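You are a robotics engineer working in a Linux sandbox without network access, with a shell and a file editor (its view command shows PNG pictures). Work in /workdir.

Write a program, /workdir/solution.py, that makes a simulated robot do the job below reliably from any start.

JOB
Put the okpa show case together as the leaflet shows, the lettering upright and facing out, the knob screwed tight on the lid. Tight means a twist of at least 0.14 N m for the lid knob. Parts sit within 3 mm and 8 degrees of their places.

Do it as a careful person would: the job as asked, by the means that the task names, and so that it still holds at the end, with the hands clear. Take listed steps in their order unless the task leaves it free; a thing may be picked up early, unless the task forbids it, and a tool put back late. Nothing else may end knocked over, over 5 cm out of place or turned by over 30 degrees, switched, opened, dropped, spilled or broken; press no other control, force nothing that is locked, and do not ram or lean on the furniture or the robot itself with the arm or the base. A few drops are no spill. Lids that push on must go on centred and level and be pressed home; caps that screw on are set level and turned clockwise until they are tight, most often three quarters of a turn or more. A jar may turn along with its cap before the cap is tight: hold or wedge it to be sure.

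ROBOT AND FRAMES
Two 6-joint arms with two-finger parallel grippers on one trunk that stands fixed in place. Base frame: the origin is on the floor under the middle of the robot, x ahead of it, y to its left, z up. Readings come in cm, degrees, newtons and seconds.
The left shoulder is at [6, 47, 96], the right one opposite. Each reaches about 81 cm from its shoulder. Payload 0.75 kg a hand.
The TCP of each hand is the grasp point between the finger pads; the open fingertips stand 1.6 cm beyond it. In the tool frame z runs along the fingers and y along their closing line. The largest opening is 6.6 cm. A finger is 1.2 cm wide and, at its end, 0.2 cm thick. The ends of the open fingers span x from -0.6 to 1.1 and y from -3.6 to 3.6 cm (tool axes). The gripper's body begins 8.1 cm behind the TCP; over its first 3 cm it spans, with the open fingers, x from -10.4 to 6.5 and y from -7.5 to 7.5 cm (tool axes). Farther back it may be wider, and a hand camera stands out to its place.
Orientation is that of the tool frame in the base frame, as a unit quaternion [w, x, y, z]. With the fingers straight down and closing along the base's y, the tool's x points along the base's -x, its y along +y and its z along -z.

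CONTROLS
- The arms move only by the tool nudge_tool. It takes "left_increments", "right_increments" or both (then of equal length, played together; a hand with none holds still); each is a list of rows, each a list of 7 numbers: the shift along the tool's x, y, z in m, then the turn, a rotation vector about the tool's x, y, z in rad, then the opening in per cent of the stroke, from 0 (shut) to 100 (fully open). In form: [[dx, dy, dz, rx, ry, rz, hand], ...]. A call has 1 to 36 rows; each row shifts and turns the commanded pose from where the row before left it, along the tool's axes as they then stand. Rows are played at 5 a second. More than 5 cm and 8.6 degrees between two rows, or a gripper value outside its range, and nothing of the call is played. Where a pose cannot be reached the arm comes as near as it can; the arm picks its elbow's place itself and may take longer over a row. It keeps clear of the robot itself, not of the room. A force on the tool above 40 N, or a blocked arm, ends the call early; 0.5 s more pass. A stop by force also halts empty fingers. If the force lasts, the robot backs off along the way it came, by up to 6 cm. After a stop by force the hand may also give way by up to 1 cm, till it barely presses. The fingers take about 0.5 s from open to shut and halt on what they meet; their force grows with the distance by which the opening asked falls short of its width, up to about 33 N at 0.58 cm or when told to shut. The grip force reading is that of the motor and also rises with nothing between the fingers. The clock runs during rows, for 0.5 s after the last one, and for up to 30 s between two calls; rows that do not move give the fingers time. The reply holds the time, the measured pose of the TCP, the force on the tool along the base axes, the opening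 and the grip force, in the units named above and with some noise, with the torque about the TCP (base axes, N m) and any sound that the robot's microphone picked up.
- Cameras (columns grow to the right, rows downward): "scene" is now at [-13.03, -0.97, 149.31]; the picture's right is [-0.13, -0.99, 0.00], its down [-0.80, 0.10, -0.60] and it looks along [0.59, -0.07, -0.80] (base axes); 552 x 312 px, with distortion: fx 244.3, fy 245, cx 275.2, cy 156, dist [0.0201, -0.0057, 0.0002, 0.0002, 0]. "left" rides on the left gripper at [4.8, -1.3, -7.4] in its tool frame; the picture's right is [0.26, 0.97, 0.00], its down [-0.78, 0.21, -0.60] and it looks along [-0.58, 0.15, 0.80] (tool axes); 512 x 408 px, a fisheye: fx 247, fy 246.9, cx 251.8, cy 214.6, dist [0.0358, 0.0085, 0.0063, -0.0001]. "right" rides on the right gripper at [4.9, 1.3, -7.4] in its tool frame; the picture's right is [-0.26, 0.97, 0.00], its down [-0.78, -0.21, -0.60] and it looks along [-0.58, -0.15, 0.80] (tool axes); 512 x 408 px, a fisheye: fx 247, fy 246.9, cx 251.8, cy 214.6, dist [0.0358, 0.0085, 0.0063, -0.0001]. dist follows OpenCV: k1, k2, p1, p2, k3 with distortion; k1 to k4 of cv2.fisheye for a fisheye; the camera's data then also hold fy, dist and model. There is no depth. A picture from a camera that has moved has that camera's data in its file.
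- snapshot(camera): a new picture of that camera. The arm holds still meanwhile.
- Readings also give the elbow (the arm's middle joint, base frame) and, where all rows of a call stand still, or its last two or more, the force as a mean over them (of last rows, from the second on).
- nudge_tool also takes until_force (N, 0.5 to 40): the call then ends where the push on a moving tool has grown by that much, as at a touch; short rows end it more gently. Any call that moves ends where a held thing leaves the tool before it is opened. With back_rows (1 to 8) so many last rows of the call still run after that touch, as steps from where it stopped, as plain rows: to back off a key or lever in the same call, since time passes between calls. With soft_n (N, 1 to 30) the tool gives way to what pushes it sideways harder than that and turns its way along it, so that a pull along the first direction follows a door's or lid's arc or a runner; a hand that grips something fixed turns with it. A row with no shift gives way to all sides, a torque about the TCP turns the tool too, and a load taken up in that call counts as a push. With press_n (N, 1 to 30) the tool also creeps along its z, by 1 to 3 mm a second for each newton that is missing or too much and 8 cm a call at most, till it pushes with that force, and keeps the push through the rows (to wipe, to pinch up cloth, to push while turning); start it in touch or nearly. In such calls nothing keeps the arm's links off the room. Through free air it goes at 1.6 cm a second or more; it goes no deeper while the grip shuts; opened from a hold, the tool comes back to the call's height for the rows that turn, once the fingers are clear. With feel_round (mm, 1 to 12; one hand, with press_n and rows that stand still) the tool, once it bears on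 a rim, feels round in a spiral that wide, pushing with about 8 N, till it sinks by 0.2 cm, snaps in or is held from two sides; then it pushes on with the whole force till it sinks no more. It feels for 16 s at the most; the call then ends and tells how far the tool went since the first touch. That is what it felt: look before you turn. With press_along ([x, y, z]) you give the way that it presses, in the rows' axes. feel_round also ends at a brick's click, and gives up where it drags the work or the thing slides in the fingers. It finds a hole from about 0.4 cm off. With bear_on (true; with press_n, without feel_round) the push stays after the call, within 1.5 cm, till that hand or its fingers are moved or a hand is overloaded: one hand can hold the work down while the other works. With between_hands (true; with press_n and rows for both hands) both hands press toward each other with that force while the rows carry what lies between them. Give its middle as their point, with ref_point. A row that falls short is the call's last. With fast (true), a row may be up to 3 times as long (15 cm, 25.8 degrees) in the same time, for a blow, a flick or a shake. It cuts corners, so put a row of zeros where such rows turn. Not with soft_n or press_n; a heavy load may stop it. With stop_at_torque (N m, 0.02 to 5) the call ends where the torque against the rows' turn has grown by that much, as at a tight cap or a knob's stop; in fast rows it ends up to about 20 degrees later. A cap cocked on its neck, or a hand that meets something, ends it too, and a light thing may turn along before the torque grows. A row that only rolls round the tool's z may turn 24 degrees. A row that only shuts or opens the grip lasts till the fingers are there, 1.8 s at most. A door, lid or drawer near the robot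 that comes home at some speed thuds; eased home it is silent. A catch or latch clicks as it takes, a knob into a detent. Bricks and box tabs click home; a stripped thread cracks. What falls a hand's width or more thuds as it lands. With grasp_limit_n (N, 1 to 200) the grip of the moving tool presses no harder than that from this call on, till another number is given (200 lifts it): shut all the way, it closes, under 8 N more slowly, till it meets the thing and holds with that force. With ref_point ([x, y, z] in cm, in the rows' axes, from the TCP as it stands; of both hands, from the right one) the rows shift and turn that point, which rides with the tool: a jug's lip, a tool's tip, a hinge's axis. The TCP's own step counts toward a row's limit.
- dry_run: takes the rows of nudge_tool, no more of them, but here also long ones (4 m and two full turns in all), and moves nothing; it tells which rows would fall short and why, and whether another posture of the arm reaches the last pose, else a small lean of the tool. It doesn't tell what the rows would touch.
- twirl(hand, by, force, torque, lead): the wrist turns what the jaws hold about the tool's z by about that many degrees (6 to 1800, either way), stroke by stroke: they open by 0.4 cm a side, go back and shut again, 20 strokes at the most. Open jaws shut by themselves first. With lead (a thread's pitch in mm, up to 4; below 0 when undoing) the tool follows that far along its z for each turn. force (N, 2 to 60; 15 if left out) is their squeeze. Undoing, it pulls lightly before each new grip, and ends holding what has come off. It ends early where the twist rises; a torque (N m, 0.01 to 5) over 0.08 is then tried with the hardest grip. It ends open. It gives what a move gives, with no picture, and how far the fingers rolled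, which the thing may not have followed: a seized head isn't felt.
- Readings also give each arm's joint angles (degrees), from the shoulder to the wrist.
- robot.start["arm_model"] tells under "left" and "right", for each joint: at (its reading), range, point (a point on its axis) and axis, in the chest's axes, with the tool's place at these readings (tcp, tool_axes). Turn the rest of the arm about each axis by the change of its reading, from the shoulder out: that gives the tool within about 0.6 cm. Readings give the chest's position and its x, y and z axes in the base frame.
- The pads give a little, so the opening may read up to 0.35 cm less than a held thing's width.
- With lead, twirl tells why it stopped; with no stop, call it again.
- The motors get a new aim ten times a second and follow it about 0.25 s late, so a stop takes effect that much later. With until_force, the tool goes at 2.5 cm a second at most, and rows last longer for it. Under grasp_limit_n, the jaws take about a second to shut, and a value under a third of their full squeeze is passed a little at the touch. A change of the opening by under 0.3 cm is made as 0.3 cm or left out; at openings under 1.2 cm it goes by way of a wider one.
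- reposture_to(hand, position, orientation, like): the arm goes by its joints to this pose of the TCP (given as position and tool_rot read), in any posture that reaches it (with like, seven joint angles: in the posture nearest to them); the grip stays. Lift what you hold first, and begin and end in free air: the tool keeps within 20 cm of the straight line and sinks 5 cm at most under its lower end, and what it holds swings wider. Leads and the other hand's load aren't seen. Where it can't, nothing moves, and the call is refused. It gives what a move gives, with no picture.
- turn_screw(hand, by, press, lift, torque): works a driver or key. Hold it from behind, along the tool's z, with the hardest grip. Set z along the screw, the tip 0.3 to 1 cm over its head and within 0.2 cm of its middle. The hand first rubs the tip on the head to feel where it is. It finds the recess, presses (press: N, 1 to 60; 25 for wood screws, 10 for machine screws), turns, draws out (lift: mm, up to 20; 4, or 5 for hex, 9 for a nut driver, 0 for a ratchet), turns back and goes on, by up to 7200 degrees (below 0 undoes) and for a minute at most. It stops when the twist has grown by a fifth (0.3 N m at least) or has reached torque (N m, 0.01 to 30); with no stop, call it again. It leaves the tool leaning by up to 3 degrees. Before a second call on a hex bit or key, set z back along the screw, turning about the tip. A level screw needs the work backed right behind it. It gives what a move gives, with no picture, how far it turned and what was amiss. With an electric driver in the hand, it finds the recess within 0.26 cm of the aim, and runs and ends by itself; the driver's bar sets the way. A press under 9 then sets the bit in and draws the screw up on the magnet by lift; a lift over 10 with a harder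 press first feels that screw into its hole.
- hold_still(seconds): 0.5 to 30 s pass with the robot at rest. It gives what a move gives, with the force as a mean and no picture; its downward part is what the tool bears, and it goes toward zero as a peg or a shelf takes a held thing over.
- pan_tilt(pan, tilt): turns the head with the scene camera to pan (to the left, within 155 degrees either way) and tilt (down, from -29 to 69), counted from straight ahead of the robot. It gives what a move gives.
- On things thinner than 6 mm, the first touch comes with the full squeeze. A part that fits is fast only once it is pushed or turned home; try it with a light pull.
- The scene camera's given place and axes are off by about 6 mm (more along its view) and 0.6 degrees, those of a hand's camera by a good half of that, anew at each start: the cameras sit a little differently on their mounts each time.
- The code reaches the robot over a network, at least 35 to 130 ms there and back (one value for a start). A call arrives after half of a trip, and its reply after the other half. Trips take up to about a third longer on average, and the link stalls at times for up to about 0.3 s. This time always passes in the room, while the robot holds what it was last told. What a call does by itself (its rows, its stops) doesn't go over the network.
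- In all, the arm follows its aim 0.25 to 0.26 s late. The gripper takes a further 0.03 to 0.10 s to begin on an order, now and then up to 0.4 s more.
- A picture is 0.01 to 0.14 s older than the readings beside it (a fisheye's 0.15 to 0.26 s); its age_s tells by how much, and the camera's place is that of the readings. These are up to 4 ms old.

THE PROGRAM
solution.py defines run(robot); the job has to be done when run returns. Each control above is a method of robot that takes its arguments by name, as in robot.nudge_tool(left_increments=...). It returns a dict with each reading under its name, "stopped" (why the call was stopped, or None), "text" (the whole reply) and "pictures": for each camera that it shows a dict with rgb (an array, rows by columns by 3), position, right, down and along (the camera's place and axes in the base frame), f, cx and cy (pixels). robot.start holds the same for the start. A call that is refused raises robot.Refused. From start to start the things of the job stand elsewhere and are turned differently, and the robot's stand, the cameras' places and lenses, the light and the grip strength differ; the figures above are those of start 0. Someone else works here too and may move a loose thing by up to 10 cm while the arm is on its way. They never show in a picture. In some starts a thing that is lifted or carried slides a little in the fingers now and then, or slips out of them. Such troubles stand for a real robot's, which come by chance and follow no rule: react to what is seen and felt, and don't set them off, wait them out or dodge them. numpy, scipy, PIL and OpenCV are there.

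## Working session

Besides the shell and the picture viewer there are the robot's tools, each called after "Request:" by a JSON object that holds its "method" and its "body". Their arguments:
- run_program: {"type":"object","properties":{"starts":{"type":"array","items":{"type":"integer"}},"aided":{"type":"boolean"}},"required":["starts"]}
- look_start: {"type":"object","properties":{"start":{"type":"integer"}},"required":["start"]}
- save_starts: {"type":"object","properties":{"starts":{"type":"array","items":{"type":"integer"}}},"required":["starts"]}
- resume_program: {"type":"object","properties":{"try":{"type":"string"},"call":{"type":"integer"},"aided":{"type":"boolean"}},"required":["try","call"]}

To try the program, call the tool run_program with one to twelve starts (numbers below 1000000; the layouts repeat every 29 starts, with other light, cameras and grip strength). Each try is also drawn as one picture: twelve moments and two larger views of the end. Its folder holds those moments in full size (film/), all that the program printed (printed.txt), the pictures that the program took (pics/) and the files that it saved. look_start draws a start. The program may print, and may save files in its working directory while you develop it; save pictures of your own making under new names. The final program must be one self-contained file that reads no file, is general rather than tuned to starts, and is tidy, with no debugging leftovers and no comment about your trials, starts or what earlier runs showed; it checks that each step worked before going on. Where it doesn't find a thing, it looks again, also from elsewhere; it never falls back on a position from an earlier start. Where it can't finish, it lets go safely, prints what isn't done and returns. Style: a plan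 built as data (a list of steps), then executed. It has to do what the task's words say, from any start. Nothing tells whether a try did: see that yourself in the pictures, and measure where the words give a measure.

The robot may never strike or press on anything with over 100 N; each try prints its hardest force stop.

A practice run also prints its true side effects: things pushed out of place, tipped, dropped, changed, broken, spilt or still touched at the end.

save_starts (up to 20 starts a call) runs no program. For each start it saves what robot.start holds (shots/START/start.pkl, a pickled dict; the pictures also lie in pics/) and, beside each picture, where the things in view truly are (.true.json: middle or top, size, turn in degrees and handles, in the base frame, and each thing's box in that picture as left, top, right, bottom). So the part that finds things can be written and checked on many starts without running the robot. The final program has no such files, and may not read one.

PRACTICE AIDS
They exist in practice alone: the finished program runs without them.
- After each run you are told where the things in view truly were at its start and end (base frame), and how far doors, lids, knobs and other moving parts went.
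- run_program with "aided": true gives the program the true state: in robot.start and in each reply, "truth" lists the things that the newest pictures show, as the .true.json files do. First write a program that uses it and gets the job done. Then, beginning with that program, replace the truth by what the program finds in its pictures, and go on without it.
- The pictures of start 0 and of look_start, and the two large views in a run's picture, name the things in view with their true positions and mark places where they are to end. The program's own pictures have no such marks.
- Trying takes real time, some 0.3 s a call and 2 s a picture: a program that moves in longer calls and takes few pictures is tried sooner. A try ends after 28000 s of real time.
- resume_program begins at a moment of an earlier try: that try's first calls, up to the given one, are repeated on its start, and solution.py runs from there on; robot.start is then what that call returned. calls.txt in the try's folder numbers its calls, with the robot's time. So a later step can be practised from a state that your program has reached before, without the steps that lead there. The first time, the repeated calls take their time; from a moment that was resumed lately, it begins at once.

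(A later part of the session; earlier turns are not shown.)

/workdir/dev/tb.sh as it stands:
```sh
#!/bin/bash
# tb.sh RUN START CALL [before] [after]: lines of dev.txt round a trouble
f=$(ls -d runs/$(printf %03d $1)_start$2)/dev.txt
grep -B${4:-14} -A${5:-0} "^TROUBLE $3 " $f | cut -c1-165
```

```bash
cd /workdir; dev/tb.sh 17 0 267 8 6; dev/tb.sh 17 7 244 8 14; dev/tb.sh 17 12 378 6 8; grep -h "!!" runs/017_start{0,7,12}/dev.txt | grep -v twirl| cut -c1-400 | head
```

```text
  truth [{'name': 'short pane', 'centre': [37.9, -7.9, 82.9], 'yaw': -2.0, 'tilt': 0, 'foot_top_z': [76.6, 89.2]}] [37.87 -7.69 76.63 -0.02  0.1  -1.75]
plain pane    cost 3.5 seat [ 0. -8.] | r tilt 30^ at [ 4.5  0.  10.4] c1.3 c0.2 d0
   wide 259 r lid same 0.92 [-0.23 -0.08 -0.08  0.36 -0.05 -0.04]
  at grasp [ 0.05  0.06  0.09 -0.17 -0.03  0.02] [0.21 0.12 0.14 0.49 0.12 0.51]
   wide 266 r plinth same 0.86 [ 0.09 -0.06 -0.02  0.02  0.01  0.21]
  in hand moved [ 0.01  0.   -0.01 -0.    0.02 -0.  ] [0.18 0.03 0.19 0.7  1.66 0.58] 0.22
  !! 267 nudge_tool stopped in row 15 (right hand): the held thing left the tool; the commanded pose is now the measured one ['heard: thud', 'stopped in row 15 (righ
slide in the plain long pane: the arm stopped on its way: stopped in row 15 (right hand): the held thing left the tool; the commanded pose is now the measured one
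TROUBLE 267 ['fit', 'carry_out', 'bring', 'travel', 'drive', 'follow']
plain pane    cost 3.6 seat [ 0. -8.] | r tilt 30^ at [4.5 0.  9.6] c1.5 c0.4 d0
  at grasp [-0.04 -0.09  0.    0.42  0.01  0.02] [0.24 0.26 0.14 1.33 1.01 1.84]
slide in the plain long pane: the pane board is not where it was
TROUBLE 280 ['fit', 'carry_out', 'fetch', 'grab', 'miss']
  locate pane board [ 47.7 -30.    0.    0.    0.    6.5] 1.17
plain pane    cost 3.5 seat [ 0. -8.] | r tilt 40^ at [1.5 0.  9.6] c1.2 c0.9 d2
  down -0.7 [ 0.16 -0.01  0.03  0.17 -0.46  0.01] [-2.9  6.6  7.9]
  left True [-0.06  0.02  0.05 -0.12  0.11 -0.19] [0.03 0.03 0.02 0.13 0.16 0.45]
DONE 233 stand post 4 in the plinth cpu 73
  truth [{'name': 'corner post', 'centre': [31.0, 3.3, 82.3], 'yaw': -91.0, 'tilt': 0, 'foot_top_z': [74.6, 90.1]}] [ 30.94   3.18  74.41   0.01  -0.08 -91.18]
short pane    cost 7.3 seat [11.5  0. ] | r tilt 30 at [ 4.5  0.  11.3] c0.6 c4.6 d3
  at grasp [ 0.04 -0.1  -0.11 -0.08  0.06  0.11] [0.22 0.13 0.15 0.5  0.16 0.49]
  !! 244 nudge_tool stopped in row 10 (right hand): the held thing left the tool; the commanded pose is now the measured one ['stopped in row 10 (right hand): the he
slide in short pane 1: the arm stopped on its way: stopped in row 10 (right hand): the held thing left the tool; the commanded pose is now the measured one
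TROUBLE 244 ['fit', 'carry_out', 'fetch', 'glide', 'follow']
short pane    cost 6.8 seat [11.5  0. ] | r tilt 30 at [-4.5  0.  11.3] c0.6 c4.1 d3
  at grasp [ 0.01  0.04 -0.15 -0.29  0.01  0.07] [0.15 0.12 0.12 0.48 0.14 0.49]
  in hand moved [ 0.    0.   -0.   -0.    0.03 -0.  ] [0.18 0.03 0.2  0.7  1.66 0.58] 0.22
  in hand moved [ 0.11  0.01 -0.03 -0.42 -5.92  0.73] [0.08 0.04 0.09 0.36 0.22 0.43] 0.22
  in hand moved [ 0.08  0.    0.02  0.11  0.01 -0.01] [0.07 0.03 0.09 0.34 0.19 0.38] 0.22
   line [ 0.13 -0.04 14.48 -0.32 -0.26  0.07]
   line [-0.03  0.01 13.77  0.13  0.31  0.09]
  felt [ 0.02 -0.06 12.8  -0.2  -0.11 -0.06] -0.68 [6.7 3.3 1. ]
  in hand moved [ 0.06  0.   -0.   -0.02 -0.07 -0.01] [0.12 0.04 0.13 0.47 0.29 0.47] 0.22
  dip [ 0.02 -0.15 12.86 -0.28 -0.08 -0.18] 0.18 -0.63 [6.7 3.3 1. ]
  felt [-0.06 -0.26 11.9  -0.42  0.03 -0.37] -1.59 [5.3 3.4 1. ]
  in hand moved [-0.04  0.   -0.03  0.35 -0.08 -0.  ] [0.15 0.04 0.16 0.49 0.33 0.53] 0.22
  dip [-0.1  -0.14 11.81 -0.07  0.14 -0.13] 0.16 -1.67 [5.3 3.4 1. ]
  down 10 [-0.18 -0.03  9.8  -0.04  0.3  -0.08] [7.  2.5 0.3]
DONE 367 slide in the lettered pane, lettering outward cpu 117
  truth [{'name': 'lettered pane', 'centre': [25.0, -9.0, 82.9], 'yaw': -93.0, 'tilt': 0, 'foot_top_z': [76.6, 89.2]}] [ 25.86  -8.86  76.61   0.02  -0.02 -92.34]
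top frame     cost 0.8 seat [0. 0.] | l tilt 10 at [-2.9 -8.   2. ] c0.4 c0.0 d0
  at grasp [ 0.13  0.1  -0.08 -0.1   0.15 -0.09] [0.1  0.09 0.07 0.14 0.13 0.27]
  !! 378 nudge_tool stopped in row 6 (left hand): the held thing left the tool; the commanded pose is now the measured one ['stopped in row 6 (left hand): the held t
set the top frame on the posts: the arm stopped on its way: stopped in row 6 (left hand): the held thing left the tool; the commanded pose is now the measured one
TROUBLE 378 ['fit', 'carry_out', 'fetch', 'glide', 'follow']
  locate top frame [36.8  19.7   0.92  0.    0.   90.9 ] 1.00
top frame     cost 0.8 seat [0. 0.] | l tilt 10 at [2.9 8.  2. ] c0.4 c0.0 d0
  at grasp [-0.1  -0.04  0.05 -0.    0.02  0.16] [0.09 0.07 0.07 0.16 0.15 0.29]
   see 390 l post board 0.95 19 False
  in hand moved [ 0.17 -0.02 -0.1   0.19 -0.05  0.01] [0.03 0.01 0.04 0.08 0.08 0.21] 2.97
   wide 395 r top frame JUMP 0.92 [ 0.35 -0.21  0.59 -3.35  0.18  0.36]
  in hand moved [ 0.   -0.01  0.06  3.27 -0.35  0.04] [0.16 0.02 0.2  0.43 0.53 0.36] 2.97
   wide 398 r top frame JUMP 1.00 [-0.42 -0.1  -0.68  3.05 -0.68 -0.45]
  !! 267 nudge_tool stopped in row 15 (right hand): the held thing left the tool; the commanded pose is now the measured one ['heard: thud', 'stopped in row 15 (right hand): the held thing left the tool; the commanded pose is now the measured one']
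  !! 244 nudge_tool stopped in row 10 (right hand): the held thing left the tool; the commanded pose is now the measured one ['stopped in row 10 (right hand): the held thing left the tool; the commanded pose is now the measured one']
  !! 378 nudge_tool stopped in row 6 (left hand): the held thing left the tool; the commanded pose is now the measured one ['stopped in row 6 (left hand): the held thing left the tool; the commanded pose is now the measured one']
```

View /workdir/runs/017_start0/film.png

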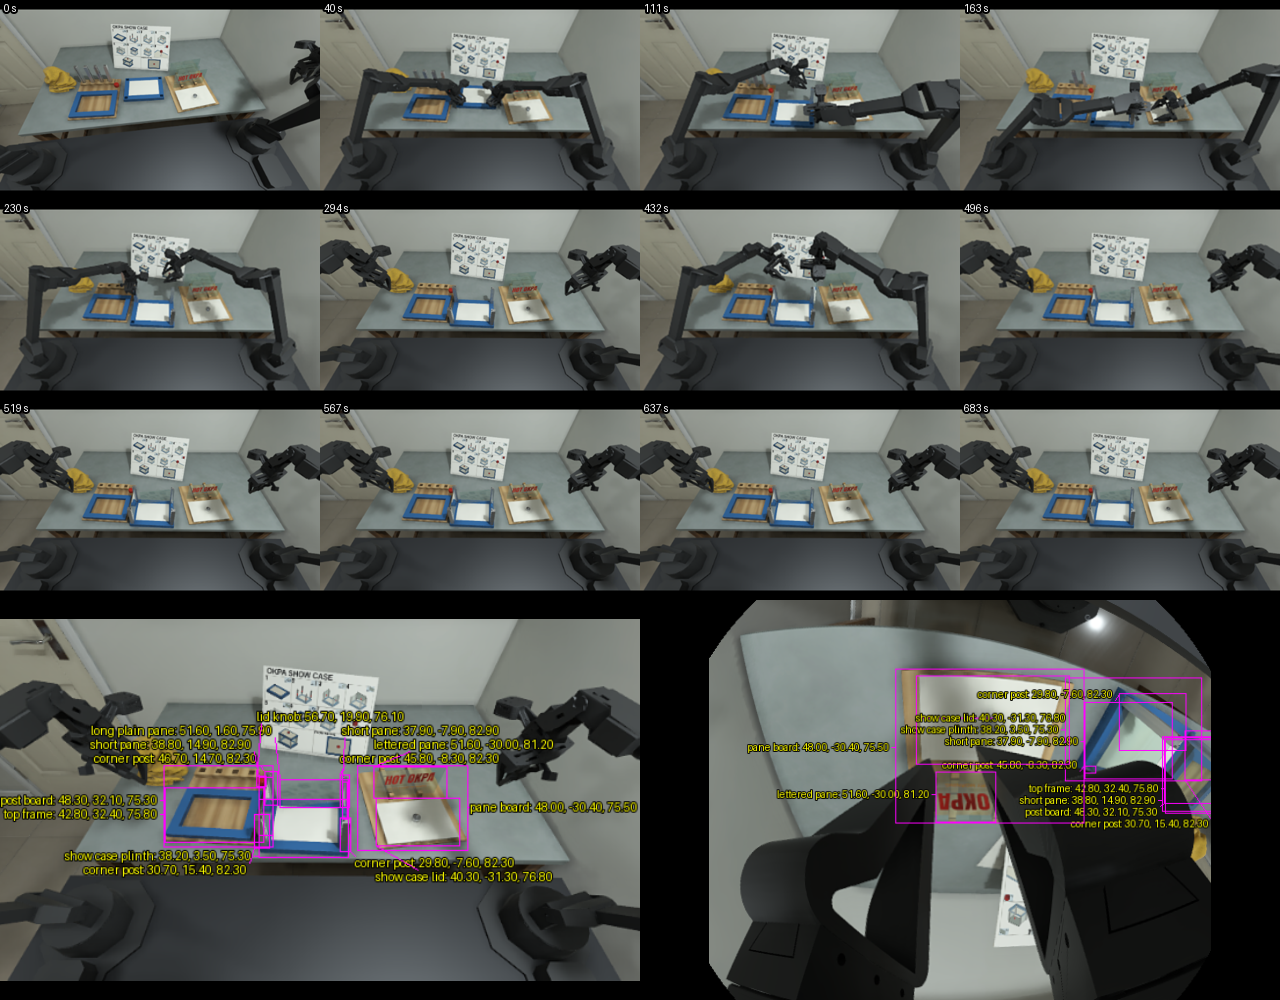

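```bash
cd /workdir && ls && cp -r src src_v3 2>/dev/null; wc -l src/*.py && cat build.sh && cat src/c1*.py src/c2*.py
```

```text
__pycache__
build.sh
dev
pics
runs
shots
solution.py
src
src_v1
src_v2
start0
   178 src/c1_geometry.py
   183 src/c2_shapes.py
   190 src/c3_vision.py
   196 src/c4_world.py
   122 src/c5_arm.py
   317 src/c6_planning.py
   143 src/c7_finding.py
   365 src/c8_job.py
   393 src/c9_skills.py
  2087 total
#!/bin/bash
# build.sh EXPERIMENT : development build
cd /workdir
cat src/c*.py dev/common.py "$@" dev/tail.py > solution.py
python3 -m py_compile solution.py
"""Builds the okpa show case: plinth, posts, panes, top frame, lid and knob.

Lengths are in cm and angles in degrees.  A pose is a 4 x 4 matrix; a small change of a pose is a
6-vector (shift, rotation vector in radians) along its own axes.
"""
import contextlib
import itertools
from collections import Counter
from dataclasses import astuple, dataclass, field, replace
from functools import cached_property

import cv2
import numpy as np
from scipy.ndimage import gaussian_filter1d, maximum_filter1d
from scipy.optimize import linprog
from scipy.sparse.csgraph import dijkstra
from scipy.spatial import ConvexHull
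from scipy.spatial.transform import Rotation

X, Y, Z = np.eye(3)


class Trouble(Exception):
    """A step did not work out."""


class NoWay(Trouble):
    """An arm has no clear way to its goal."""


# ---------------------------------------------------------------------------------------- geometry

def pose(rotation=np.eye(3), position=(0, 0, 0)):
    out = np.eye(4)
    out[:3, :3], out[:3, 3] = rotation, position
    return out


def shift(x=0.0, y=0.0, z=0.0):
    return pose(position=(x, y, z))


def turn(axis, degrees):
    """Rotation about the axis 'x', 'y' or 'z'; an array of angles gives an array of poses."""
    angle = np.radians(degrees)
    i, j = {'x': (1, 2), 'y': (2, 0), 'z': (0, 1)}[axis]
    out = np.tile(np.eye(4), np.shape(angle) + (1, 1))
    out[..., i, i] = out[..., j, j] = np.cos(angle)
    out[..., j, i], out[..., i, j] = np.sin(angle), -np.sin(angle)
    return out


def inv(m):
    return pose(m[:3, :3].T, -m[:3, :3].T @ m[:3, 3])


def apply(m, points):
    return np.asarray(points, float) @ np.swapaxes(m[..., :3, :3], -1, -2) + (m[:3, 3] if m.ndim == 2 else m[:, None, :3, 3])


def exp(change):
    return pose(Rotation.from_rotvec(change[3:]).as_matrix(), change[:3])


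def log(m):
    return np.r_[m[:3, 3], Rotation.from_matrix(m[:3, :3]).as_rotvec()]


def adjoint(m):
    r = m[:3, :3]
    return np.block([[r, np.cross(m[:3, 3], r.T).T], [np.zeros((3, 3)), r]])


def unit(v):
    return v / (np.linalg.norm(v, axis=-1, keepdims=True) + 1e-12)


def dot(a, b):
    return (a * b).sum(-1)


def ramp(values, low, high):
    return np.clip((values - low) / (high - low), 0, 1)


def spread(*values):
    """Covariance from the standard deviations of three shifts (cm) and three turns (degrees)."""
    return np.diag(np.r_[values[:3], np.radians(values[3:])] ** 2)


def seen_from(frame, covariance):
    """A covariance along the axes of this frame, restated along those of the frame in which it is given."""
    return adjoint(frame) @ covariance @ adjoint(frame).T


def apart(a, b):
    """Distance and angle between two poses."""
    change = log(inv(a) @ b)
    return np.linalg.norm(change[:3]), np.degrees(np.linalg.norm(change[3:]))


def between(a, b, step=1.0, angle=3.0):
    """Poses on the straight way from a (left out) to b."""
    distance, degrees = apart(a, b)
    count = int(max(1, np.ceil(distance / step), np.ceil(degrees / angle)))
    return [a @ exp(log(inv(a) @ b) * (i + 1) / count) for i in range(count)]


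def heading(m):
    return np.degrees(np.arctan2(m[1, 0], m[0, 0]))


def wrap(degrees, period=360.0):
    return (degrees + period / 2) % period - period / 2


def flat(x, y, z, yaw):
    return shift(x, y, z) @ turn('z', yaw)


def pointing(azimuth, tilt, roll=0.0):
    """Tool orientation: fingers down, then tilted toward the azimuth, the camera on the low side."""
    return turn('z', azimuth) @ turn('y', 180 - tilt) @ turn('z', roll)


# -------------------------------------------------------------------------------------- kinematics

JOINT_RANGE = np.array([[-175, -104, 2, -175, -105, -175], [175, 70, 178, 175, 126, 175]], float)
UPPER_ARM, FOREARM, WRIST_TO_TCP = np.array([6.0, 0.0, 30.0]), 30.0, 20.0
REACH = 58.7


def shoulder(side):
    return np.array([6.0, 47.0 * side, 96.0])


def links(q, side):
    """Frames after each joint, then the tool's; q may be an array of postures."""
    q = np.moveaxis(np.asarray(q, float), -1, 0)
    steps = [shift(*shoulder(side)) @ turn('z', -side * q[0]), turn('y', q[1]),
             shift(*UPPER_ARM) @ turn('y', q[2] - 90), shift(FOREARM) @ turn('x', -side * q[3]),
             turn('y', q[4]), turn('x', -side * q[5]), shift(WRIST_TO_TCP) @ turn('y', 90)]
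    return list(itertools.accumulate(steps, np.matmul))


def forward(q, side):
    return links(q, side)[-1]


def screws(q, side):
    """Twist of the tool in the base frame for each radian of each joint."""
    axes = (-side * Z, Y, Y, -side * X, Y, -side * X)
    return np.array([adjoint(link)[:, 3:] @ axis for link, axis in zip(links(q, side), axes)]).T


def stretch(tool, side):
    """Distance from the shoulder to the wrist."""
    return np.linalg.norm(tool[:3, 3] - WRIST_TO_TCP * tool[:3, 2] - shoulder(side))


def inverse(tool, side):
    """Joint angles for a tool pose, elbow up and wrist bent the usual way."""
    wrist = tool[:3, 3] - WRIST_TO_TCP * tool[:3, 2] - shoulder(side)
    upper, span = np.linalg.norm(UPPER_ARM), np.linalg.norm(wrist)
    crank = np.degrees(np.arctan2(UPPER_ARM[0], UPPER_ARM[2]))

    def corner(a, b, opposite):
        return np.degrees(np.arccos(np.clip((a * a + b * b - opposite ** 2) / (2 * a * b), -1, 1)))

    waist = np.degrees(np.arctan2(wrist[1], wrist[0]))
    lift = np.degrees(np.arccos(wrist[2] / span)) - corner(upper, span, FOREARM) - crank
    elbow = 180 - corner(upper, FOREARM, span) + crank
    r = inv(turn('z', waist) @ turn('y', lift + elbow - 90)) @ tool @ turn('y', -90)
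    first, bend, last = np.degrees([np.arctan2(r[1, 0], -r[2, 0]), np.arccos(np.clip(r[0, 0], -1, 1)),
                                    np.arctan2(r[0, 1], r[0, 2])])
    return np.array([-side * waist, lift, elbow, -side * first, bend, -side * last])


# ------------------------------------------------------------------------------------------ shapes

@dataclass
class Edge:
    """An edge between two faces, and how its inner side looks as an outline and with both faces in view."""
    start: np.ndarray
    end: np.ndarray
    normal: np.ndarray
    other: np.ndarray
    outline: str
    crease: str = 'crease'

    def moved(self, by):
        return Edge(*apply(by, [self.start, self.end]), *[by[:3, :3] @ n for n in (self.normal, self.other)], self.outline, self.crease)


@dataclass
class Shape:
    """Edges for the cameras, boxes (low and high corner) for collisions, and boxes that block the view.

    The shape counts as seen where this share of the points on its edges is found, and at least so many.
    """
    edges: list
    boxes: list
    screens: list | None = None
    share: float = 0.45
    least: int = 20

    def __post_init__(self):
        self.screens = self.boxes if self.screens is None else self.screens

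    @cached_property
    def columns(self):
        return [np.array(column) for column in zip(*map(astuple, self.edges))]

    def points(self, spacing=1.5):
        return np.vstack([box_points(low, high, spacing) for low, high in self.boxes])


def box_points(low, high, spacing):
    axes = [np.linspace(a, b, int(np.ceil((b - a) / spacing)) + 1) for a, b in zip(low, high)]
    grid = np.stack(np.meshgrid(*axes), -1).reshape(-1, 3)
    return grid[(np.isclose(grid, low) | np.isclose(grid, high)).any(1)]


def oblong(half_x, half_y, x=0.0, y=0.0):
    return [(x + half_x, y + half_y), (x - half_x, y + half_y), (x - half_x, y - half_y), (x + half_x, y - half_y)]


def block(half_x, half_y, bottom, top, x=0.0, y=0.0):
    return np.array([x - half_x, y - half_y, bottom]), np.array([x + half_x, y + half_y, top])


def prism(outline, bottom, top, cue, which='top bottom sides'):
    """Edges of an upright prism; a clockwise outline gives those of a hole."""
    outline = np.array(outline, float)
    normals = [unit(np.array([dy, -dx, 0])) for dx, dy in np.roll(outline, -1, 0) - outline]
    edges = []
    for i, (a, b) in enumerate(zip(outline, np.roll(outline, -1, 0))):
        if 'top' in which:
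            edges.append(Edge(np.r_[a, top], np.r_[b, top], Z, normals[i], cue))
        if 'bottom' in which:
            edges.append(Edge(np.r_[a, bottom], np.r_[b, bottom], -Z, normals[i], cue))
        if 'sides' in which and np.cross(normals[i - 1], normals[i])[2] > 0:
            edges.append(Edge(np.r_[a, bottom], np.r_[a, top], normals[i - 1], normals[i], cue))
    return edges


def mark(outline, height, cue):
    return [Edge(e.start, e.end, Z, Z, cue, cue) for e in prism(outline, height, height, cue, 'top')]


def lathe(profile, cue, count=12):
    """Edges of a turned body, from its radius at each height; only its outline is looked for."""
    rings = np.array([np.c_[circle(radius, count), np.full(count, height)] for radius, height in profile])
    faces = unit(np.cross(np.roll(rings[:-1], -1, 1) - rings[:-1], rings[1:] - rings[:-1]))
    faces = np.concatenate([np.tile(-Z, (1, count, 1)), faces, np.tile(Z, (1, count, 1))])
    return ([Edge(ring[i - 1], ring[i], faces[k, i - 1], faces[k + 1, i - 1], cue, '') for k, ring in enumerate(rings) for i in range(count)]
            + [Edge(rings[k, i], rings[k + 1, i], faces[k + 1, i - 1], faces[k + 1, i], cue, '')
               for k in range(len(rings) - 1) for i in range(count)])


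def circle(radius, count):
    angles = 2 * np.pi * np.arange(count) / count
    return np.c_[np.cos(angles), np.sin(angles)] * radius


CORNERS = ((1, 1), (-1, 1), (-1, -1), (1, -1))
CASE_HALF, SOCKET_AT = (13.0, 9.5), np.array([11.5, 8.0])
PLINTH_TOP, SOCKET_DEPTH, SOCKET_HALF = 2.6, 2.0, 1.05
POST_HALF, POST_LENGTH, GROOVE_HALF, GROOVE_DEPTH, BEVEL = 1.0, 15.5, 0.2, 0.5, (0.15, 0.3)
PANE_HEIGHT, PANE_HALF, LONG_PANE, SHORT_PANE = 12.6, 0.15, 10.9, 7.4
FRAME_HEIGHT, FRAME_INNER, FRAME_SOCKET = 1.8, (10.0, 6.5), 0.8
LID_HALF, LID_PLATE, LID_PLUG, BOSS_RADIUS, BOSS_TOP, STUD_TOP = (11.18, 7.68), (0.7, 1.3), (9.9, 6.4), 1.3, 2.7, 3.8
KNOB_RADIUS, KNOB_HEIGHT, STUD_RADIUS, THREAD_START = 1.65, 2.4, 0.29, 3.1
BOARD_HALF, BOARD_TOP, RACK_TOP = (16.0, 14.0), 0.9, 2.7
POST_RACK = block(2.3, 11.5, BOARD_TOP, RACK_TOP, 12.55, 1.5)
POST_STANDS = [flat(12.55, y, BOARD_TOP, yaw) for y, yaw in ((-7.5, 0), (-1.5, 180), (4.5, -90), (10.5, 90))]
SLOTS, SLOT_HALF, COMB_AT, COMB_HALF, COMB_TOP = (3.62, 7.32, 11.02, 14.72), 0.22, 5.0, 0.78, 3.14
PANE_STANDS = [flat(x, 0, BOARD_TOP, -90) for x in SLOTS]
LEAFLET, LEAFLET_LEAN = (42.0, 31.0), 38.0


def plinth_shape():
    edges = prism(oblong(*CASE_HALF), 0, PLINTH_TOP, 'blue') + mark(oblong(10, 6.5), PLINTH_TOP + 0.08, '-blue')
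    for corner in CORNERS:
        edges += mark(oblong(SOCKET_HALF, SOCKET_HALF, *SOCKET_AT * corner), PLINTH_TOP, '-light')
    return Shape(edges, [block(*CASE_HALF, 0, PLINTH_TOP)])


def post_shape():
    """The grooves face +x and +y; the ends are bevelled and the grooves flare there."""
    (inset, rise), a, g, d = BEVEL, POST_HALF, GROOVE_HALF, POST_HALF - GROOVE_DEPTH

    def outline(a, g):
        return [(-a, -a), (a, -a), (a, -g), (d, -g), (d, g), (a, g), (a, a), (g, a), (g, d), (-g, d), (-g, a), (-a, a)]

    edges = prism(outline(a, g), rise, POST_LENGTH - rise, 'any', 'sides')
    for end, up, which in ((0, -1, 'bottom'), (POST_LENGTH, 1, 'top')):
        level = end - up * rise
        for outer, inner in zip(prism(outline(a, g), level, level, 'any', which), prism(outline(a - inset, g + inset), end, end, 'any', which)):
            if outer.start @ outer.other > d + 0.1:
                bevel = unit(outer.other * rise + inner.normal * inset)
                edges += [Edge(inner.start, inner.end, inner.normal, bevel, 'any'), Edge(outer.start, outer.end, outer.other, bevel, 'any')]
    cores = [((-a, -a), (d, d)), ((d, -a), (a, -g)), ((-a, d), (-g, a)), ((g, g), (a, a))]
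    return Shape(edges, [block(a, a, 0, POST_LENGTH)], [(np.r_[low, rise], np.r_[high, POST_LENGTH - rise]) for low, high in cores])


def pane_shape(half_length):
    edges = [replace(edge, crease='') for edge in prism(oblong(half_length, PANE_HALF), 0, PANE_HEIGHT, 'glass')]
    return Shape(edges, [block(half_length, PANE_HALF, 0, PANE_HEIGHT)], [], 0.25, 10)


def frame_shape():
    (a, b), (c, d) = CASE_HALF, FRAME_INNER
    edges = prism(oblong(a, b), 0, FRAME_HEIGHT, 'blue') + prism(oblong(c, d)[::-1], 0, FRAME_HEIGHT, 'blue')
    return Shape(edges, [block((a - c) / 2, b, 0, FRAME_HEIGHT, x=s * (a + c) / 2) for s in (1, -1)]
                 + [block(a, (b - d) / 2, 0, FRAME_HEIGHT, y=s * (b + d) / 2) for s in (1, -1)])


def lid_shape():
    edges = prism(oblong(*LID_HALF), *LID_PLATE, 'light') + lathe([(BOSS_RADIUS, LID_PLATE[1]), (BOSS_RADIUS, BOSS_TOP)], 'any')
    return Shape(edges + lathe([(STUD_RADIUS, BOSS_TOP), (STUD_RADIUS, STUD_TOP)], 'any', 6),
                 [block(*LID_HALF, *LID_PLATE), block(*LID_PLUG, 0, LID_PLATE[0]), block(0.85, 0.85, LID_PLATE[1], BOSS_TOP)])


def knob_shape():
    profile = [(KNOB_RADIUS - 0.02, 0), (KNOB_RADIUS, KNOB_HEIGHT - 0.24), (KNOB_RADIUS - 0.2, KNOB_HEIGHT)]
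    return Shape(lathe(profile, 'red'), [block(1.3, 1.3, 0, KNOB_HEIGHT)], [block(1, 1, 0, KNOB_HEIGHT)], least=10)


def post_board_shape():
    return Shape(prism(oblong(*BOARD_HALF), 0, BOARD_TOP, 'wood'), [block(*BOARD_HALF, 0, BOARD_TOP), POST_RACK])


def pane_board_shape():
    """The panes stand in the slots of two combs."""
    plate, edges = block(*BOARD_HALF, 0, BOARD_TOP), prism(oblong(*BOARD_HALF), 0, BOARD_TOP, 'wood')
    teeth = [((b - a) / 2 - SLOT_HALF, (a + b) / 2, y) for a, b in zip(SLOTS, SLOTS[1:]) for y in (COMB_AT, -COMB_AT)]
    for half, x, y in teeth:
        edges += prism(oblong(half, COMB_HALF, x, y), BOARD_TOP, COMB_TOP, 'any', 'top sides')
    return Shape(edges, [plate] + [block(np.ptp(SLOTS) / 2 + 1.6, COMB_HALF, BOARD_TOP, COMB_TOP, np.mean(SLOTS), y) for y in (COMB_AT, -COMB_AT)],
                 [plate] + [block(half, COMB_HALF, BOARD_TOP, COMB_TOP, x, y) for half, x, y in teeth])


def leaflet_shape():
    """It leans back from its foot; the boxes are steps behind its face."""
    run, rise = LEAFLET[1] / 12 * np.array([np.sin(np.radians(LEAFLET_LEAN)), np.cos(np.radians(LEAFLET_LEAN))])
    return Shape([], [block(run, LEAFLET[0] / 2, 0, (i + 1) * rise, (i + 1.5) * run) for i in range(12)], [])


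def finger_corners(opening, side):
    """Corners of the hull of one finger, in the tool frame."""
    sections = [(1.56, (-0.13, 0.83), (0.0, 0.23)), (-4.5, (-2.3, 2.7), (0.4, 2.9)), (-8.1, (-2.6, 2.7), (0.4, 3.6))]
    return np.array([(x, side * (y + opening / 2), z) for z, xs, ys in sections for x in xs for y in ys])


PAD = np.array([[0.35, 0, -0.5], [0.35, 0, 0.4], [0.35, 0, 1.3]])
CAMERA_BOX = block(2.0, 2.6, -11.0, -6.6, x=4.8)
BODY_BOXES = [block(2.8, 7.5, -11.0, -8.1), block(3.9, 2.6, -15.2, -9.8, x=-6.7), block(4.0, 4.0, -22.0, -11.0)]
GRIPPER_BOXES = [CAMERA_BOX, *BODY_BOXES]
```

```bash
cd /workdir && cat src/c3*.py src/c4*.py
```

```text
# ------------------------------------------------------------------------------------------ vision

class Picture:
    def __init__(self, data):
        self.rgb = np.asarray(data['rgb'], np.float32)
        self.focal, self.centre = np.array([data['f'], data.get('fy', data['f'])]), np.array([data['cx'], data['cy']])
        self.dist, self.fisheye = np.r_[data.get('dist', []), np.zeros(5)], data.get('model') == 'fisheye'
        axes = np.array([data['right'], data['down'], data['along']]).T
        self.given = pose(Rotation.from_matrix(axes).as_matrix(), data['position'])
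        self.grain = np.percentile(np.linalg.norm(gaussian_filter1d(cv2.blur(self.rgb, (1, 5))[::8], 0.6, axis=1, order=1), axis=2), 25) * 1.25

    def project(self, points):
        """Pixels of points given in the camera's frame."""
        k, xy = self.dist, points[..., :2]
        if self.fisheye:
            radius = np.linalg.norm(xy, axis=-1, keepdims=True) + 1e-9
            t = np.minimum(np.arctan2(radius, points[..., 2:]), 1.6)
            return xy / radius * t * (1 + k[0] * t ** 2 + k[1] * t ** 4 + k[2] * t ** 6 + k[3] * t ** 8) * self.focal + self.centre
        xy = xy / np.maximum(points[..., 2:], 1e-3)
        r2 = np.minimum((xy ** 2).sum(-1, keepdims=True), 3)
        return xy * (1 + k[0] * r2 + k[1] * r2 ** 2) * self.focal + self.centre

    def contains(self, pixels, border=5):
        inside = ((pixels > border) & (pixels < np.array(self.rgb.shape[1::-1]) - 1 - border)).all(-1)
        return inside & (np.linalg.norm(pixels - self.centre, axis=-1) < 277 - border) if self.fisheye else inside

    def colours(self, pixels):
        pixels = pixels.astype(np.float32)
        return np.maximum(cv2.remap(self.rgb, pixels[..., 0], pixels[..., 1], cv2.INTER_CUBIC, borderMode=cv2.BORDER_REPLICATE), 0)


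def cues(rgb):
    red, green, blue = np.moveaxis(rgb, -1, 0)
    total = red + green + blue + 30
    return {'blue': (blue - red) / total * 4, 'wood': (red - blue) / total * 7, 'red': (red - green) / total * 3,
            'light': np.log(total) * 2.5}


def glass_edges(colour):
    """How much each step along lines of colours is like that onto a clear, faintly green pane: strength and likeness."""
    light, green = colour.mean(-1), colour[..., 1] - colour[..., 0]
    steps = 6.5 * gaussian_filter1d(np.stack([light / 5, green]), 2.4, axis=2, order=1)
    light = gaussian_filter1d(light, 2.4, axis=1)
    due = np.stack([(105 - light) * 0.3 / 5, 0.08 * light + 1])
    size = np.linalg.norm(due, axis=0)
    strength = (steps * due).sum(0) / size ** 2
    stray = np.linalg.norm(steps - np.clip(strength, 0, 1.9) * due, axis=0) / size
    return strength, np.clip(1.5 * strength - 0.3, 0, 0.9) / (1 + maximum_filter1d(stray, 7, axis=1) ** 4)


def box_planes(low, high):
    return np.r_[np.c_[np.eye(3), -high], np.c_[-np.eye(3), low]]


def hidden(points, eye, solids):
    """Which points lie behind one of the convex solids (planes with outward normals)."""
    out = np.zeros(len(points), bool)
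    for planes in solids:
        near, far = points @ planes[:, :3].T + planes[:, 3] + 0.03, planes[:, :3] @ eye + planes[:, 3] + 0.03
        crossing = near / np.where(near == far, 1e-9, near - far)
        enter, leave = np.where(near > far, crossing, 0).max(1), np.where(near <= far, crossing, 1).min(1)
        out |= np.maximum(enter, 0) < np.minimum(leave, 1)
    return out


@dataclass
class Probes:
    """Points on the visible edges of a shape, with the edge's direction and its inner side."""
    point: np.ndarray
    along: np.ndarray
    inward: np.ndarray
    cue: np.ndarray
    edge: np.ndarray


def probes(shape, camera, picture, solids, spacing=4.0):
    """The camera's pose and the solids are given in the shape's frame."""
    start, end, normal, other, outline, crease = shape.columns
    eye, to_camera, along = camera[:3, 3], inv(camera), unit(end - start)
    sight = unit(np.cross(along, np.cross(eye - start, along)))
    (averted, facing), drawn = np.sort([dot(sight, normal), dot(sight, other)], 0), dot(normal, other) > 0.999
    cue, inward = np.where(averted > 0, crease, outline), np.where(drawn[:, None], np.cross(normal, along), -normal - other)
    edgewise = (cue == 'glass') & (np.abs(unit(eye - (start + end) / 2)[:, 1]) < 0.3)
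    pixels = picture.project(apply(to_camera, np.linspace(start, end, 40, axis=1)))
    lengths = np.cumsum(np.linalg.norm(np.diff(pixels, axis=1, prepend=pixels[:, :1]), axis=2), 1)
    margin = np.where(crease == '', 1, 3)
    span = lengths[:, -1] - 2 * margin
    counts = np.minimum(span // spacing + 1, 40).astype(int) * ((facing > 0.1 * drawn) & (cue != '') & ~edgewise & (span > 0))
    edge = np.repeat(np.arange(len(counts)), counts)
    places = [np.interp(margin[i] + span[i] * (np.arange(n) + 0.5) / n, lengths[i], np.linspace(0, 1, 40)) for i, n in enumerate(counts) if n]
    point = start[edge] + np.concatenate([[], *places])[:, None] * (end - start)[edge]
    seen = picture.contains(picture.project(apply(to_camera, point))) & ~hidden(point, eye, solids)
    return Probes(point[seen], *[column[edge[seen]] for column in (along, inward, cue)], edge[seen]) if seen.sum() >= shape.least else None


def scan(picture, camera, probe, width):
    """Looks across each probe: pixel, normal, offsets, gradient in linear light, and likeness to the edge."""
    to_camera = inv(camera)
    pixel, ahead, inside = (picture.project(apply(to_camera, probe.point + 0.01 * d)) for d in (0, probe.along, probe.inward))
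    tangent = unit(ahead - pixel)
    normal = tangent[:, ::-1] * [1, -1]
    normal *= np.where(((inside - pixel) * normal).sum(1) < 0, -1, 1)[:, None]
    offsets = np.arange(-width - 4, width + 4.1, 0.5)
    line = pixel[:, None] + normal[:, None] * offsets[:, None]
    colour = np.mean([picture.colours(line + tangent[:, None] * k) for k in range(-2, 3)], 0)
    contrast, gradient = (np.linalg.norm(gaussian_filter1d(c, 1.2, axis=1, order=1), axis=2) for c in (colour, colour ** 2))
    contrast = np.maximum(contrast - picture.grain, 0)
    likeness = contrast / (contrast + 2.5) * picture.contains(line, 1)
    maps = cues(colour)
    for cue in set(probe.cue) - {'any'}:
        rows = probe.cue == cue
        if cue == 'crease':
            likeness[rows] *= 0.5
        elif cue == 'glass':
            wide = np.mean([picture.colours(line[rows] + tangent[rows, None] * k) for k in range(-4, 5)], 0)
            gradient[rows], likeness[rows] = glass_edges(wide)
            likeness[rows] *= picture.contains(line[rows], 1)
        else:
            level = maps[cue.strip('-')][rows] * (-1 if cue[0] == '-' else 1)
            likeness[rows] *= np.clip(2 * (np.roll(level, -5, 1) - np.roll(level, 5, 1)) - 0.2, 0, 1)
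    return pixel, normal, offsets[8:-8], gradient[:, 8:-8], likeness[:, 8:-8]


def nearest_edges(offsets, gradient, likeness):
    """For each probe the offset of the best edge near it, to a fraction of a pixel, and its likeness."""
    rows = np.arange(len(gradient))
    likeness = likeness * (gradient >= np.roll(gradient, 1, 1)) * (gradient >= np.roll(gradient, -1, 1))
    likeness[:, [0, -1]] = 0
    at = np.clip((likeness * np.exp(-0.5 * (offsets / 1.5) ** 2)).argmax(1), 1, len(offsets) - 2)
    before, top, after = (gradient[rows, at + k] for k in (-1, 0, 1))
    return offsets[at] + np.clip(0.25 * (before - after) / np.minimum(before - 2 * top + after, -1e-6), -0.5, 0.5), likeness[rows, at]


@dataclass
class Match:
    """Camera pose in a shape's frame as its edges give it, with the information and the share of edges found."""
    camera: np.ndarray
    information: np.ndarray
    slope: np.ndarray
    share: float
    good: bool
    evidence: float
    probe: Probes  # DEV
    found: np.ndarray  # DEV


def match(picture, shape, guess, covariance, solids):
    """Fits a shape to a picture: a random search within the covariance, then robust least squares."""
    random, prior, change = np.random.default_rng(0), np.linalg.inv(covariance), np.zeros(6)
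    width = None
    for finishing in range(8):
        camera = guess @ exp(change)
        probe = probes(shape, camera, picture, solids)
        if probe is None:
            return None
        base = picture.project(apply(inv(camera), probe.point))
        motion = np.stack([picture.project(apply(inv(guess @ exp(change + 1e-4 * d)), probe.point)) - base for d in np.eye(6)], -1) / 1e-4
        if width is None:
            doubt = np.percentile(np.sqrt(np.einsum('nij,jk,nik->n', motion, covariance, motion)), 75)
            width, scope = float(np.clip(np.ceil(2.5 * doubt), 4, 32)), 1.0
        pixel, normal, offsets, gradient, likeness = scan(picture, camera, probe, width)
        jacobian, rows = np.einsum('ni,nij->nj', normal, motion), np.arange(len(pixel))
        weight = np.minimum(1, 5 / np.bincount(probe.edge)[probe.edge])
        if width >= 4:
            mean, scatter = np.zeros(6), covariance * scope ** 2 * 1.5
            for blur in width / np.array([5, 7, 10, 14, 20]):
                score = gaussian_filter1d(maximum_filter1d(likeness ** 2, 2 * int(blur) + 1, axis=1), 2 * blur, axis=1, mode='constant')
                trials = random.multivariate_normal(mean, scatter, 1200, method='eigh', check_valid='ignore')
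                columns = np.clip(np.rint(2 * (trials @ jacobian.T + width)).astype(int), 0, len(offsets) - 1)
                total = score[rows, columns] @ np.sqrt(weight) - 0.25 * np.einsum('ni,ij,nj->n', trials + change, prior, trials + change)
                best = trials[np.argsort(-total)[:50]]
                mean, scatter = best.mean(0), np.cov(best.T) * 1.5
            change, width, scope = change + mean, (np.ceil(width * 0.45) if width > 9 else 3.0), scope * 0.45
            continue
        (offset, quality), step = nearest_edges(offsets, gradient, likeness), np.zeros(6)
        for _ in range(8):
            trust = weight * quality ** 2 * (quality > 0.12) / (1 + ((offset - jacobian @ step) / (0.3 * width)) ** 2) ** 2 / 0.35 ** 2
            information = jacobian.T @ (jacobian * trust[:, None])
            step = np.linalg.solve(information + prior, jacobian.T @ (trust * offset) - prior @ change)
        change, width = change + step, width - 0.5
        if width < 2:
            break
    residual = offset - jacobian @ step
    found = (quality > 0.2) & (np.abs(residual) < 1)
    good = found.mean() >= shape.share and found.sum() >= shape.least
    return Match(guess @ exp(change), information, jacobian.T @ (trust * residual), found.mean(), good, weight @ (found - shape.share)
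                 , probe, found  # DEV
                 )


# ----------------------------------------------------------------------------- estimate of the room

class Thing:
    """A frame that rides on its parent, with six entries in the world's covariance."""
    stray = spread(0.3, 0.3, 0, 0, 0, 1)

    def __init__(self, world, name, parent, local, covariance, shape=None):
        self.world, self.name, self.parent, self.local, self.shape = world, name, parent, local, shape
        self.at, self.lost = world.enrol(self, covariance), False

    @property
    def present(self):
        return not self.lost and (self.parent is None or self.parent.present)

    @property
    def pose(self):
        return self.local if self.parent is None else self.parent.pose @ self.local

    def jacobian(self):
        out = np.zeros((6, len(self.world.covariance))) if self.parent is None else self.parent.jacobian()
        out[:, self.at] += adjoint(self.pose)
        return out

    def correct(self, change):
        self.local = self.local @ exp(change)

    @property
    def screens(self):
        return self.shape.screens if self.shape else []

    def solids(self):
        return [box_planes(*box) @ inv(self.pose) for box in self.screens] if self.present else []

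    def guesses(self, share):
        """Other places on its parent to try when only this share of its edges is found where it should be."""
        return []


class Hand:
    """The true tool frame: the read joint angles plus lasting offsets and backlash."""
    OFFSET, PLAY, PLAY_TRAVEL = 2.0, np.array([0.17, 0.08, 0.08, 0.15, 0.12, 0.2]), np.array([0.5, 10, 10, 1, 3, 0.5])
    stray = np.diag(np.radians(np.r_[np.zeros(6), 2.5 * PLAY]) ** 2)
    present = True

    def __init__(self, world, name, readings):
        self.world, self.name, self.side, self.shape = world, name, 1 if name == 'left' else -1, None
        self.base = Thing(world, name + ' base', None, shift(*shoulder(self.side)), spread(0.15, 0.15, 0.15, 0.15, 0.15, 0.15))
        self.at, self.joints = world.enrol(self, np.zeros((12, 12))), None
        self.forget()
        self.take(readings)

    def forget(self):
        self.errors = np.zeros(12)
        self.world.reset(self, np.diag(np.radians(np.r_[[self.OFFSET] * 6, self.PLAY]) ** 2))

    def take(self, readings):
        w, *xyz = readings[self.name + '_tool_rot']
        self.read = pose(Rotation.from_quat([*xyz, w]).as_matrix(), readings[self.name + '_position'])
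        self.opening, self.force = readings[self.name + '_opening'], np.array(readings[self.name + '_contact_force'])
        joints = np.delete(np.array(readings[self.name + '_joint angles'], float), 2)
        if self.joints is not None:
            self.slacken(np.maximum(np.abs(joints - self.joints) - 0.11, 0))
        self.joints = joints

    def slacken(self, travel):
        """Joints that have moved forget their backlash, and their offsets drift a little."""
        keep, covariance = np.r_[np.ones(6), np.exp(-travel / self.PLAY_TRAVEL)], self.world.covariance
        self.errors *= keep
        covariance[self.at] *= keep[:, None]
        covariance[:, self.at] *= keep
        covariance[self.at, self.at] += np.diag(np.radians(1) ** 2 * np.r_[0.015 ** 2 * travel, self.PLAY ** 2 * (1 - keep[6:] ** 2)])

    @property
    def offsets(self):
        return self.errors[:6] + self.errors[6:]

    @property
    def mount(self):
        return self.base.pose @ shift(*-shoulder(self.side))

    @property
    def pose(self):
        return self.mount @ forward(self.joints + self.offsets, self.side) @ inv(forward(self.joints, self.side)) @ self.read

    def posture(self, tool):
        """Joint readings at which the tool truly has this pose."""
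        return inverse(inv(self.mount) @ tool, self.side) - self.offsets

    def jacobian(self):
        out = self.base.jacobian()
        out[:, self.at] = np.tile(screws(self.joints + self.offsets, self.side), 2)
        return out

    def correct(self, change):
        self.errors = self.errors + np.degrees(change)

    def solids(self):
        back, forearm = inv(self.pose), inv(links(self.joints + self.offsets, self.side)[2])
        hulls = [ConvexHull(finger_corners(self.opening, side)).equations - [0, 0, 0, 0.1] for side in (1, -1)]
        hulls += [box_planes(*box) for box in BODY_BOXES]
        return [planes @ back for planes in hulls] + [box_planes(*block(17, 3.5, -3.5, 3.5, x=15)) @ forearm]


CONVINCING = 0.88


class World:
    """One Kalman filter over the arms' errors, the cameras' mounts and the poses of all things."""

    def __init__(self):
        self.members, self.covariance = [], np.zeros((0, 0))

    def enrol(self, member, covariance):
        at = slice(len(self.covariance), len(self.covariance) + len(covariance))
        self.covariance = np.pad(self.covariance, (0, len(covariance)))
        self.covariance[at, at] = covariance
        self.members.append(member)
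        return at

    def relation(self, frame, base):
        """Pose of a frame in another, and how it changes with the state."""
        return inv(base.pose) @ frame.pose, adjoint(inv(frame.pose)) @ (frame.jacobian() - base.jacobian())

    def doubt(self, frame, base, slack=0.0):
        jacobian = self.relation(frame, base)[1]
        return jacobian @ (self.covariance + slack) @ jacobian.T + spread(*[0.003] * 6)

    def slack(self, *members):
        """A covariance for what these members may have strayed unnoticed."""
        out = np.zeros_like(self.covariance)
        for member in filter(None, members):
            out[member.at, member.at] = member.stray
        return out

    def fuse(self, frame, base, measured, information, slope=np.zeros(6)):
        """Takes in a measured pose of a frame in another."""
        total = np.zeros(len(self.covariance))
        for _ in range(3):
            now, jacobian = self.relation(frame, base)
            gain = self.covariance @ jacobian.T @ np.linalg.inv(np.eye(6) + information @ jacobian @ self.covariance @ jacobian.T)
            change = gain @ (slope + information @ (jacobian @ total - log(inv(measured) @ now))) - total
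            for member in self.members:
                member.correct(change[member.at])
            total += change
        self.covariance -= gain @ information @ jacobian @ self.covariance
        self.covariance = (self.covariance + self.covariance.T) / 2

    def attach(self, thing, parent):
        """From now on the thing rides on this parent, where it is."""
        local, jacobian = self.relation(thing, parent)
        mapping = np.eye(len(self.covariance))
        mapping[thing.at] = jacobian
        self.covariance = mapping @ self.covariance @ mapping.T
        thing.parent, thing.local = parent, local

    def reset(self, member, covariance):
        self.covariance[member.at] = self.covariance[:, member.at] = 0
        self.covariance[member.at, member.at] = covariance

    def put(self, thing, parent, local, covariance):
        """Forgets where the thing was and starts from this guess."""
        self.reset(thing, covariance)
        thing.parent, thing.local, thing.lost = parent, local, False

    def loosen(self, thing, covariance):
        self.covariance[thing.at, thing.at] += covariance

    def measure(self, picture, camera, thing, local, slack=0.0):
        """Matches the thing's edges in a picture, supposing it to be near this place on its parent."""
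        at = thing.parent.pose @ local
        solids = [planes @ at for member in self.members if member is not thing for planes in member.solids()]
        solids += [box_planes(*box) for box in thing.shape.screens]
        return match(picture, thing.shape, inv(at) @ camera.pose, self.doubt(camera, thing, slack), solids)

    def observe(self, picture, camera, thing):
        """Refines the estimate with the thing's edges; where they fit badly, it looks wider and at other places."""
        best = self.measure(picture, camera, thing, thing.local)
        if best is not None:
            slack, bar, jump = self.slack(thing, camera.parent), best.evidence, None
            for local, penalty in [(thing.local, 3)] * int(best.share < CONVINCING) + [(guess, 6) for guess in thing.guesses(best.share)]:
                other = self.measure(picture, camera, thing, local, slack)
                if other is not None and other.good and other.share > thing.shape.share + 0.15 and other.evidence - penalty > bar:
                    best, bar, jump = other, other.evidence - penalty, local
            if jump is not None:
                self.jumped(camera, thing, jump, best)  # DEV
                thing.local, self.covariance = jump, self.covariance + slack
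        if best is not None and best.good:
            self.fuse(camera, thing, best.camera, best.information, best.slope)
        self.seen(picture, camera, thing, best)  # DEV
        return best is not None and best.good

    def in_view(self, picture, camera, thing):
        """How many points on the thing's edges this picture should show."""
        solids = [planes @ thing.pose for member in self.members for planes in member.solids()]
        probe = probes(thing.shape, inv(thing.pose) @ camera.pose, picture, solids)
        return 0 if probe is None else len(probe.point)
```

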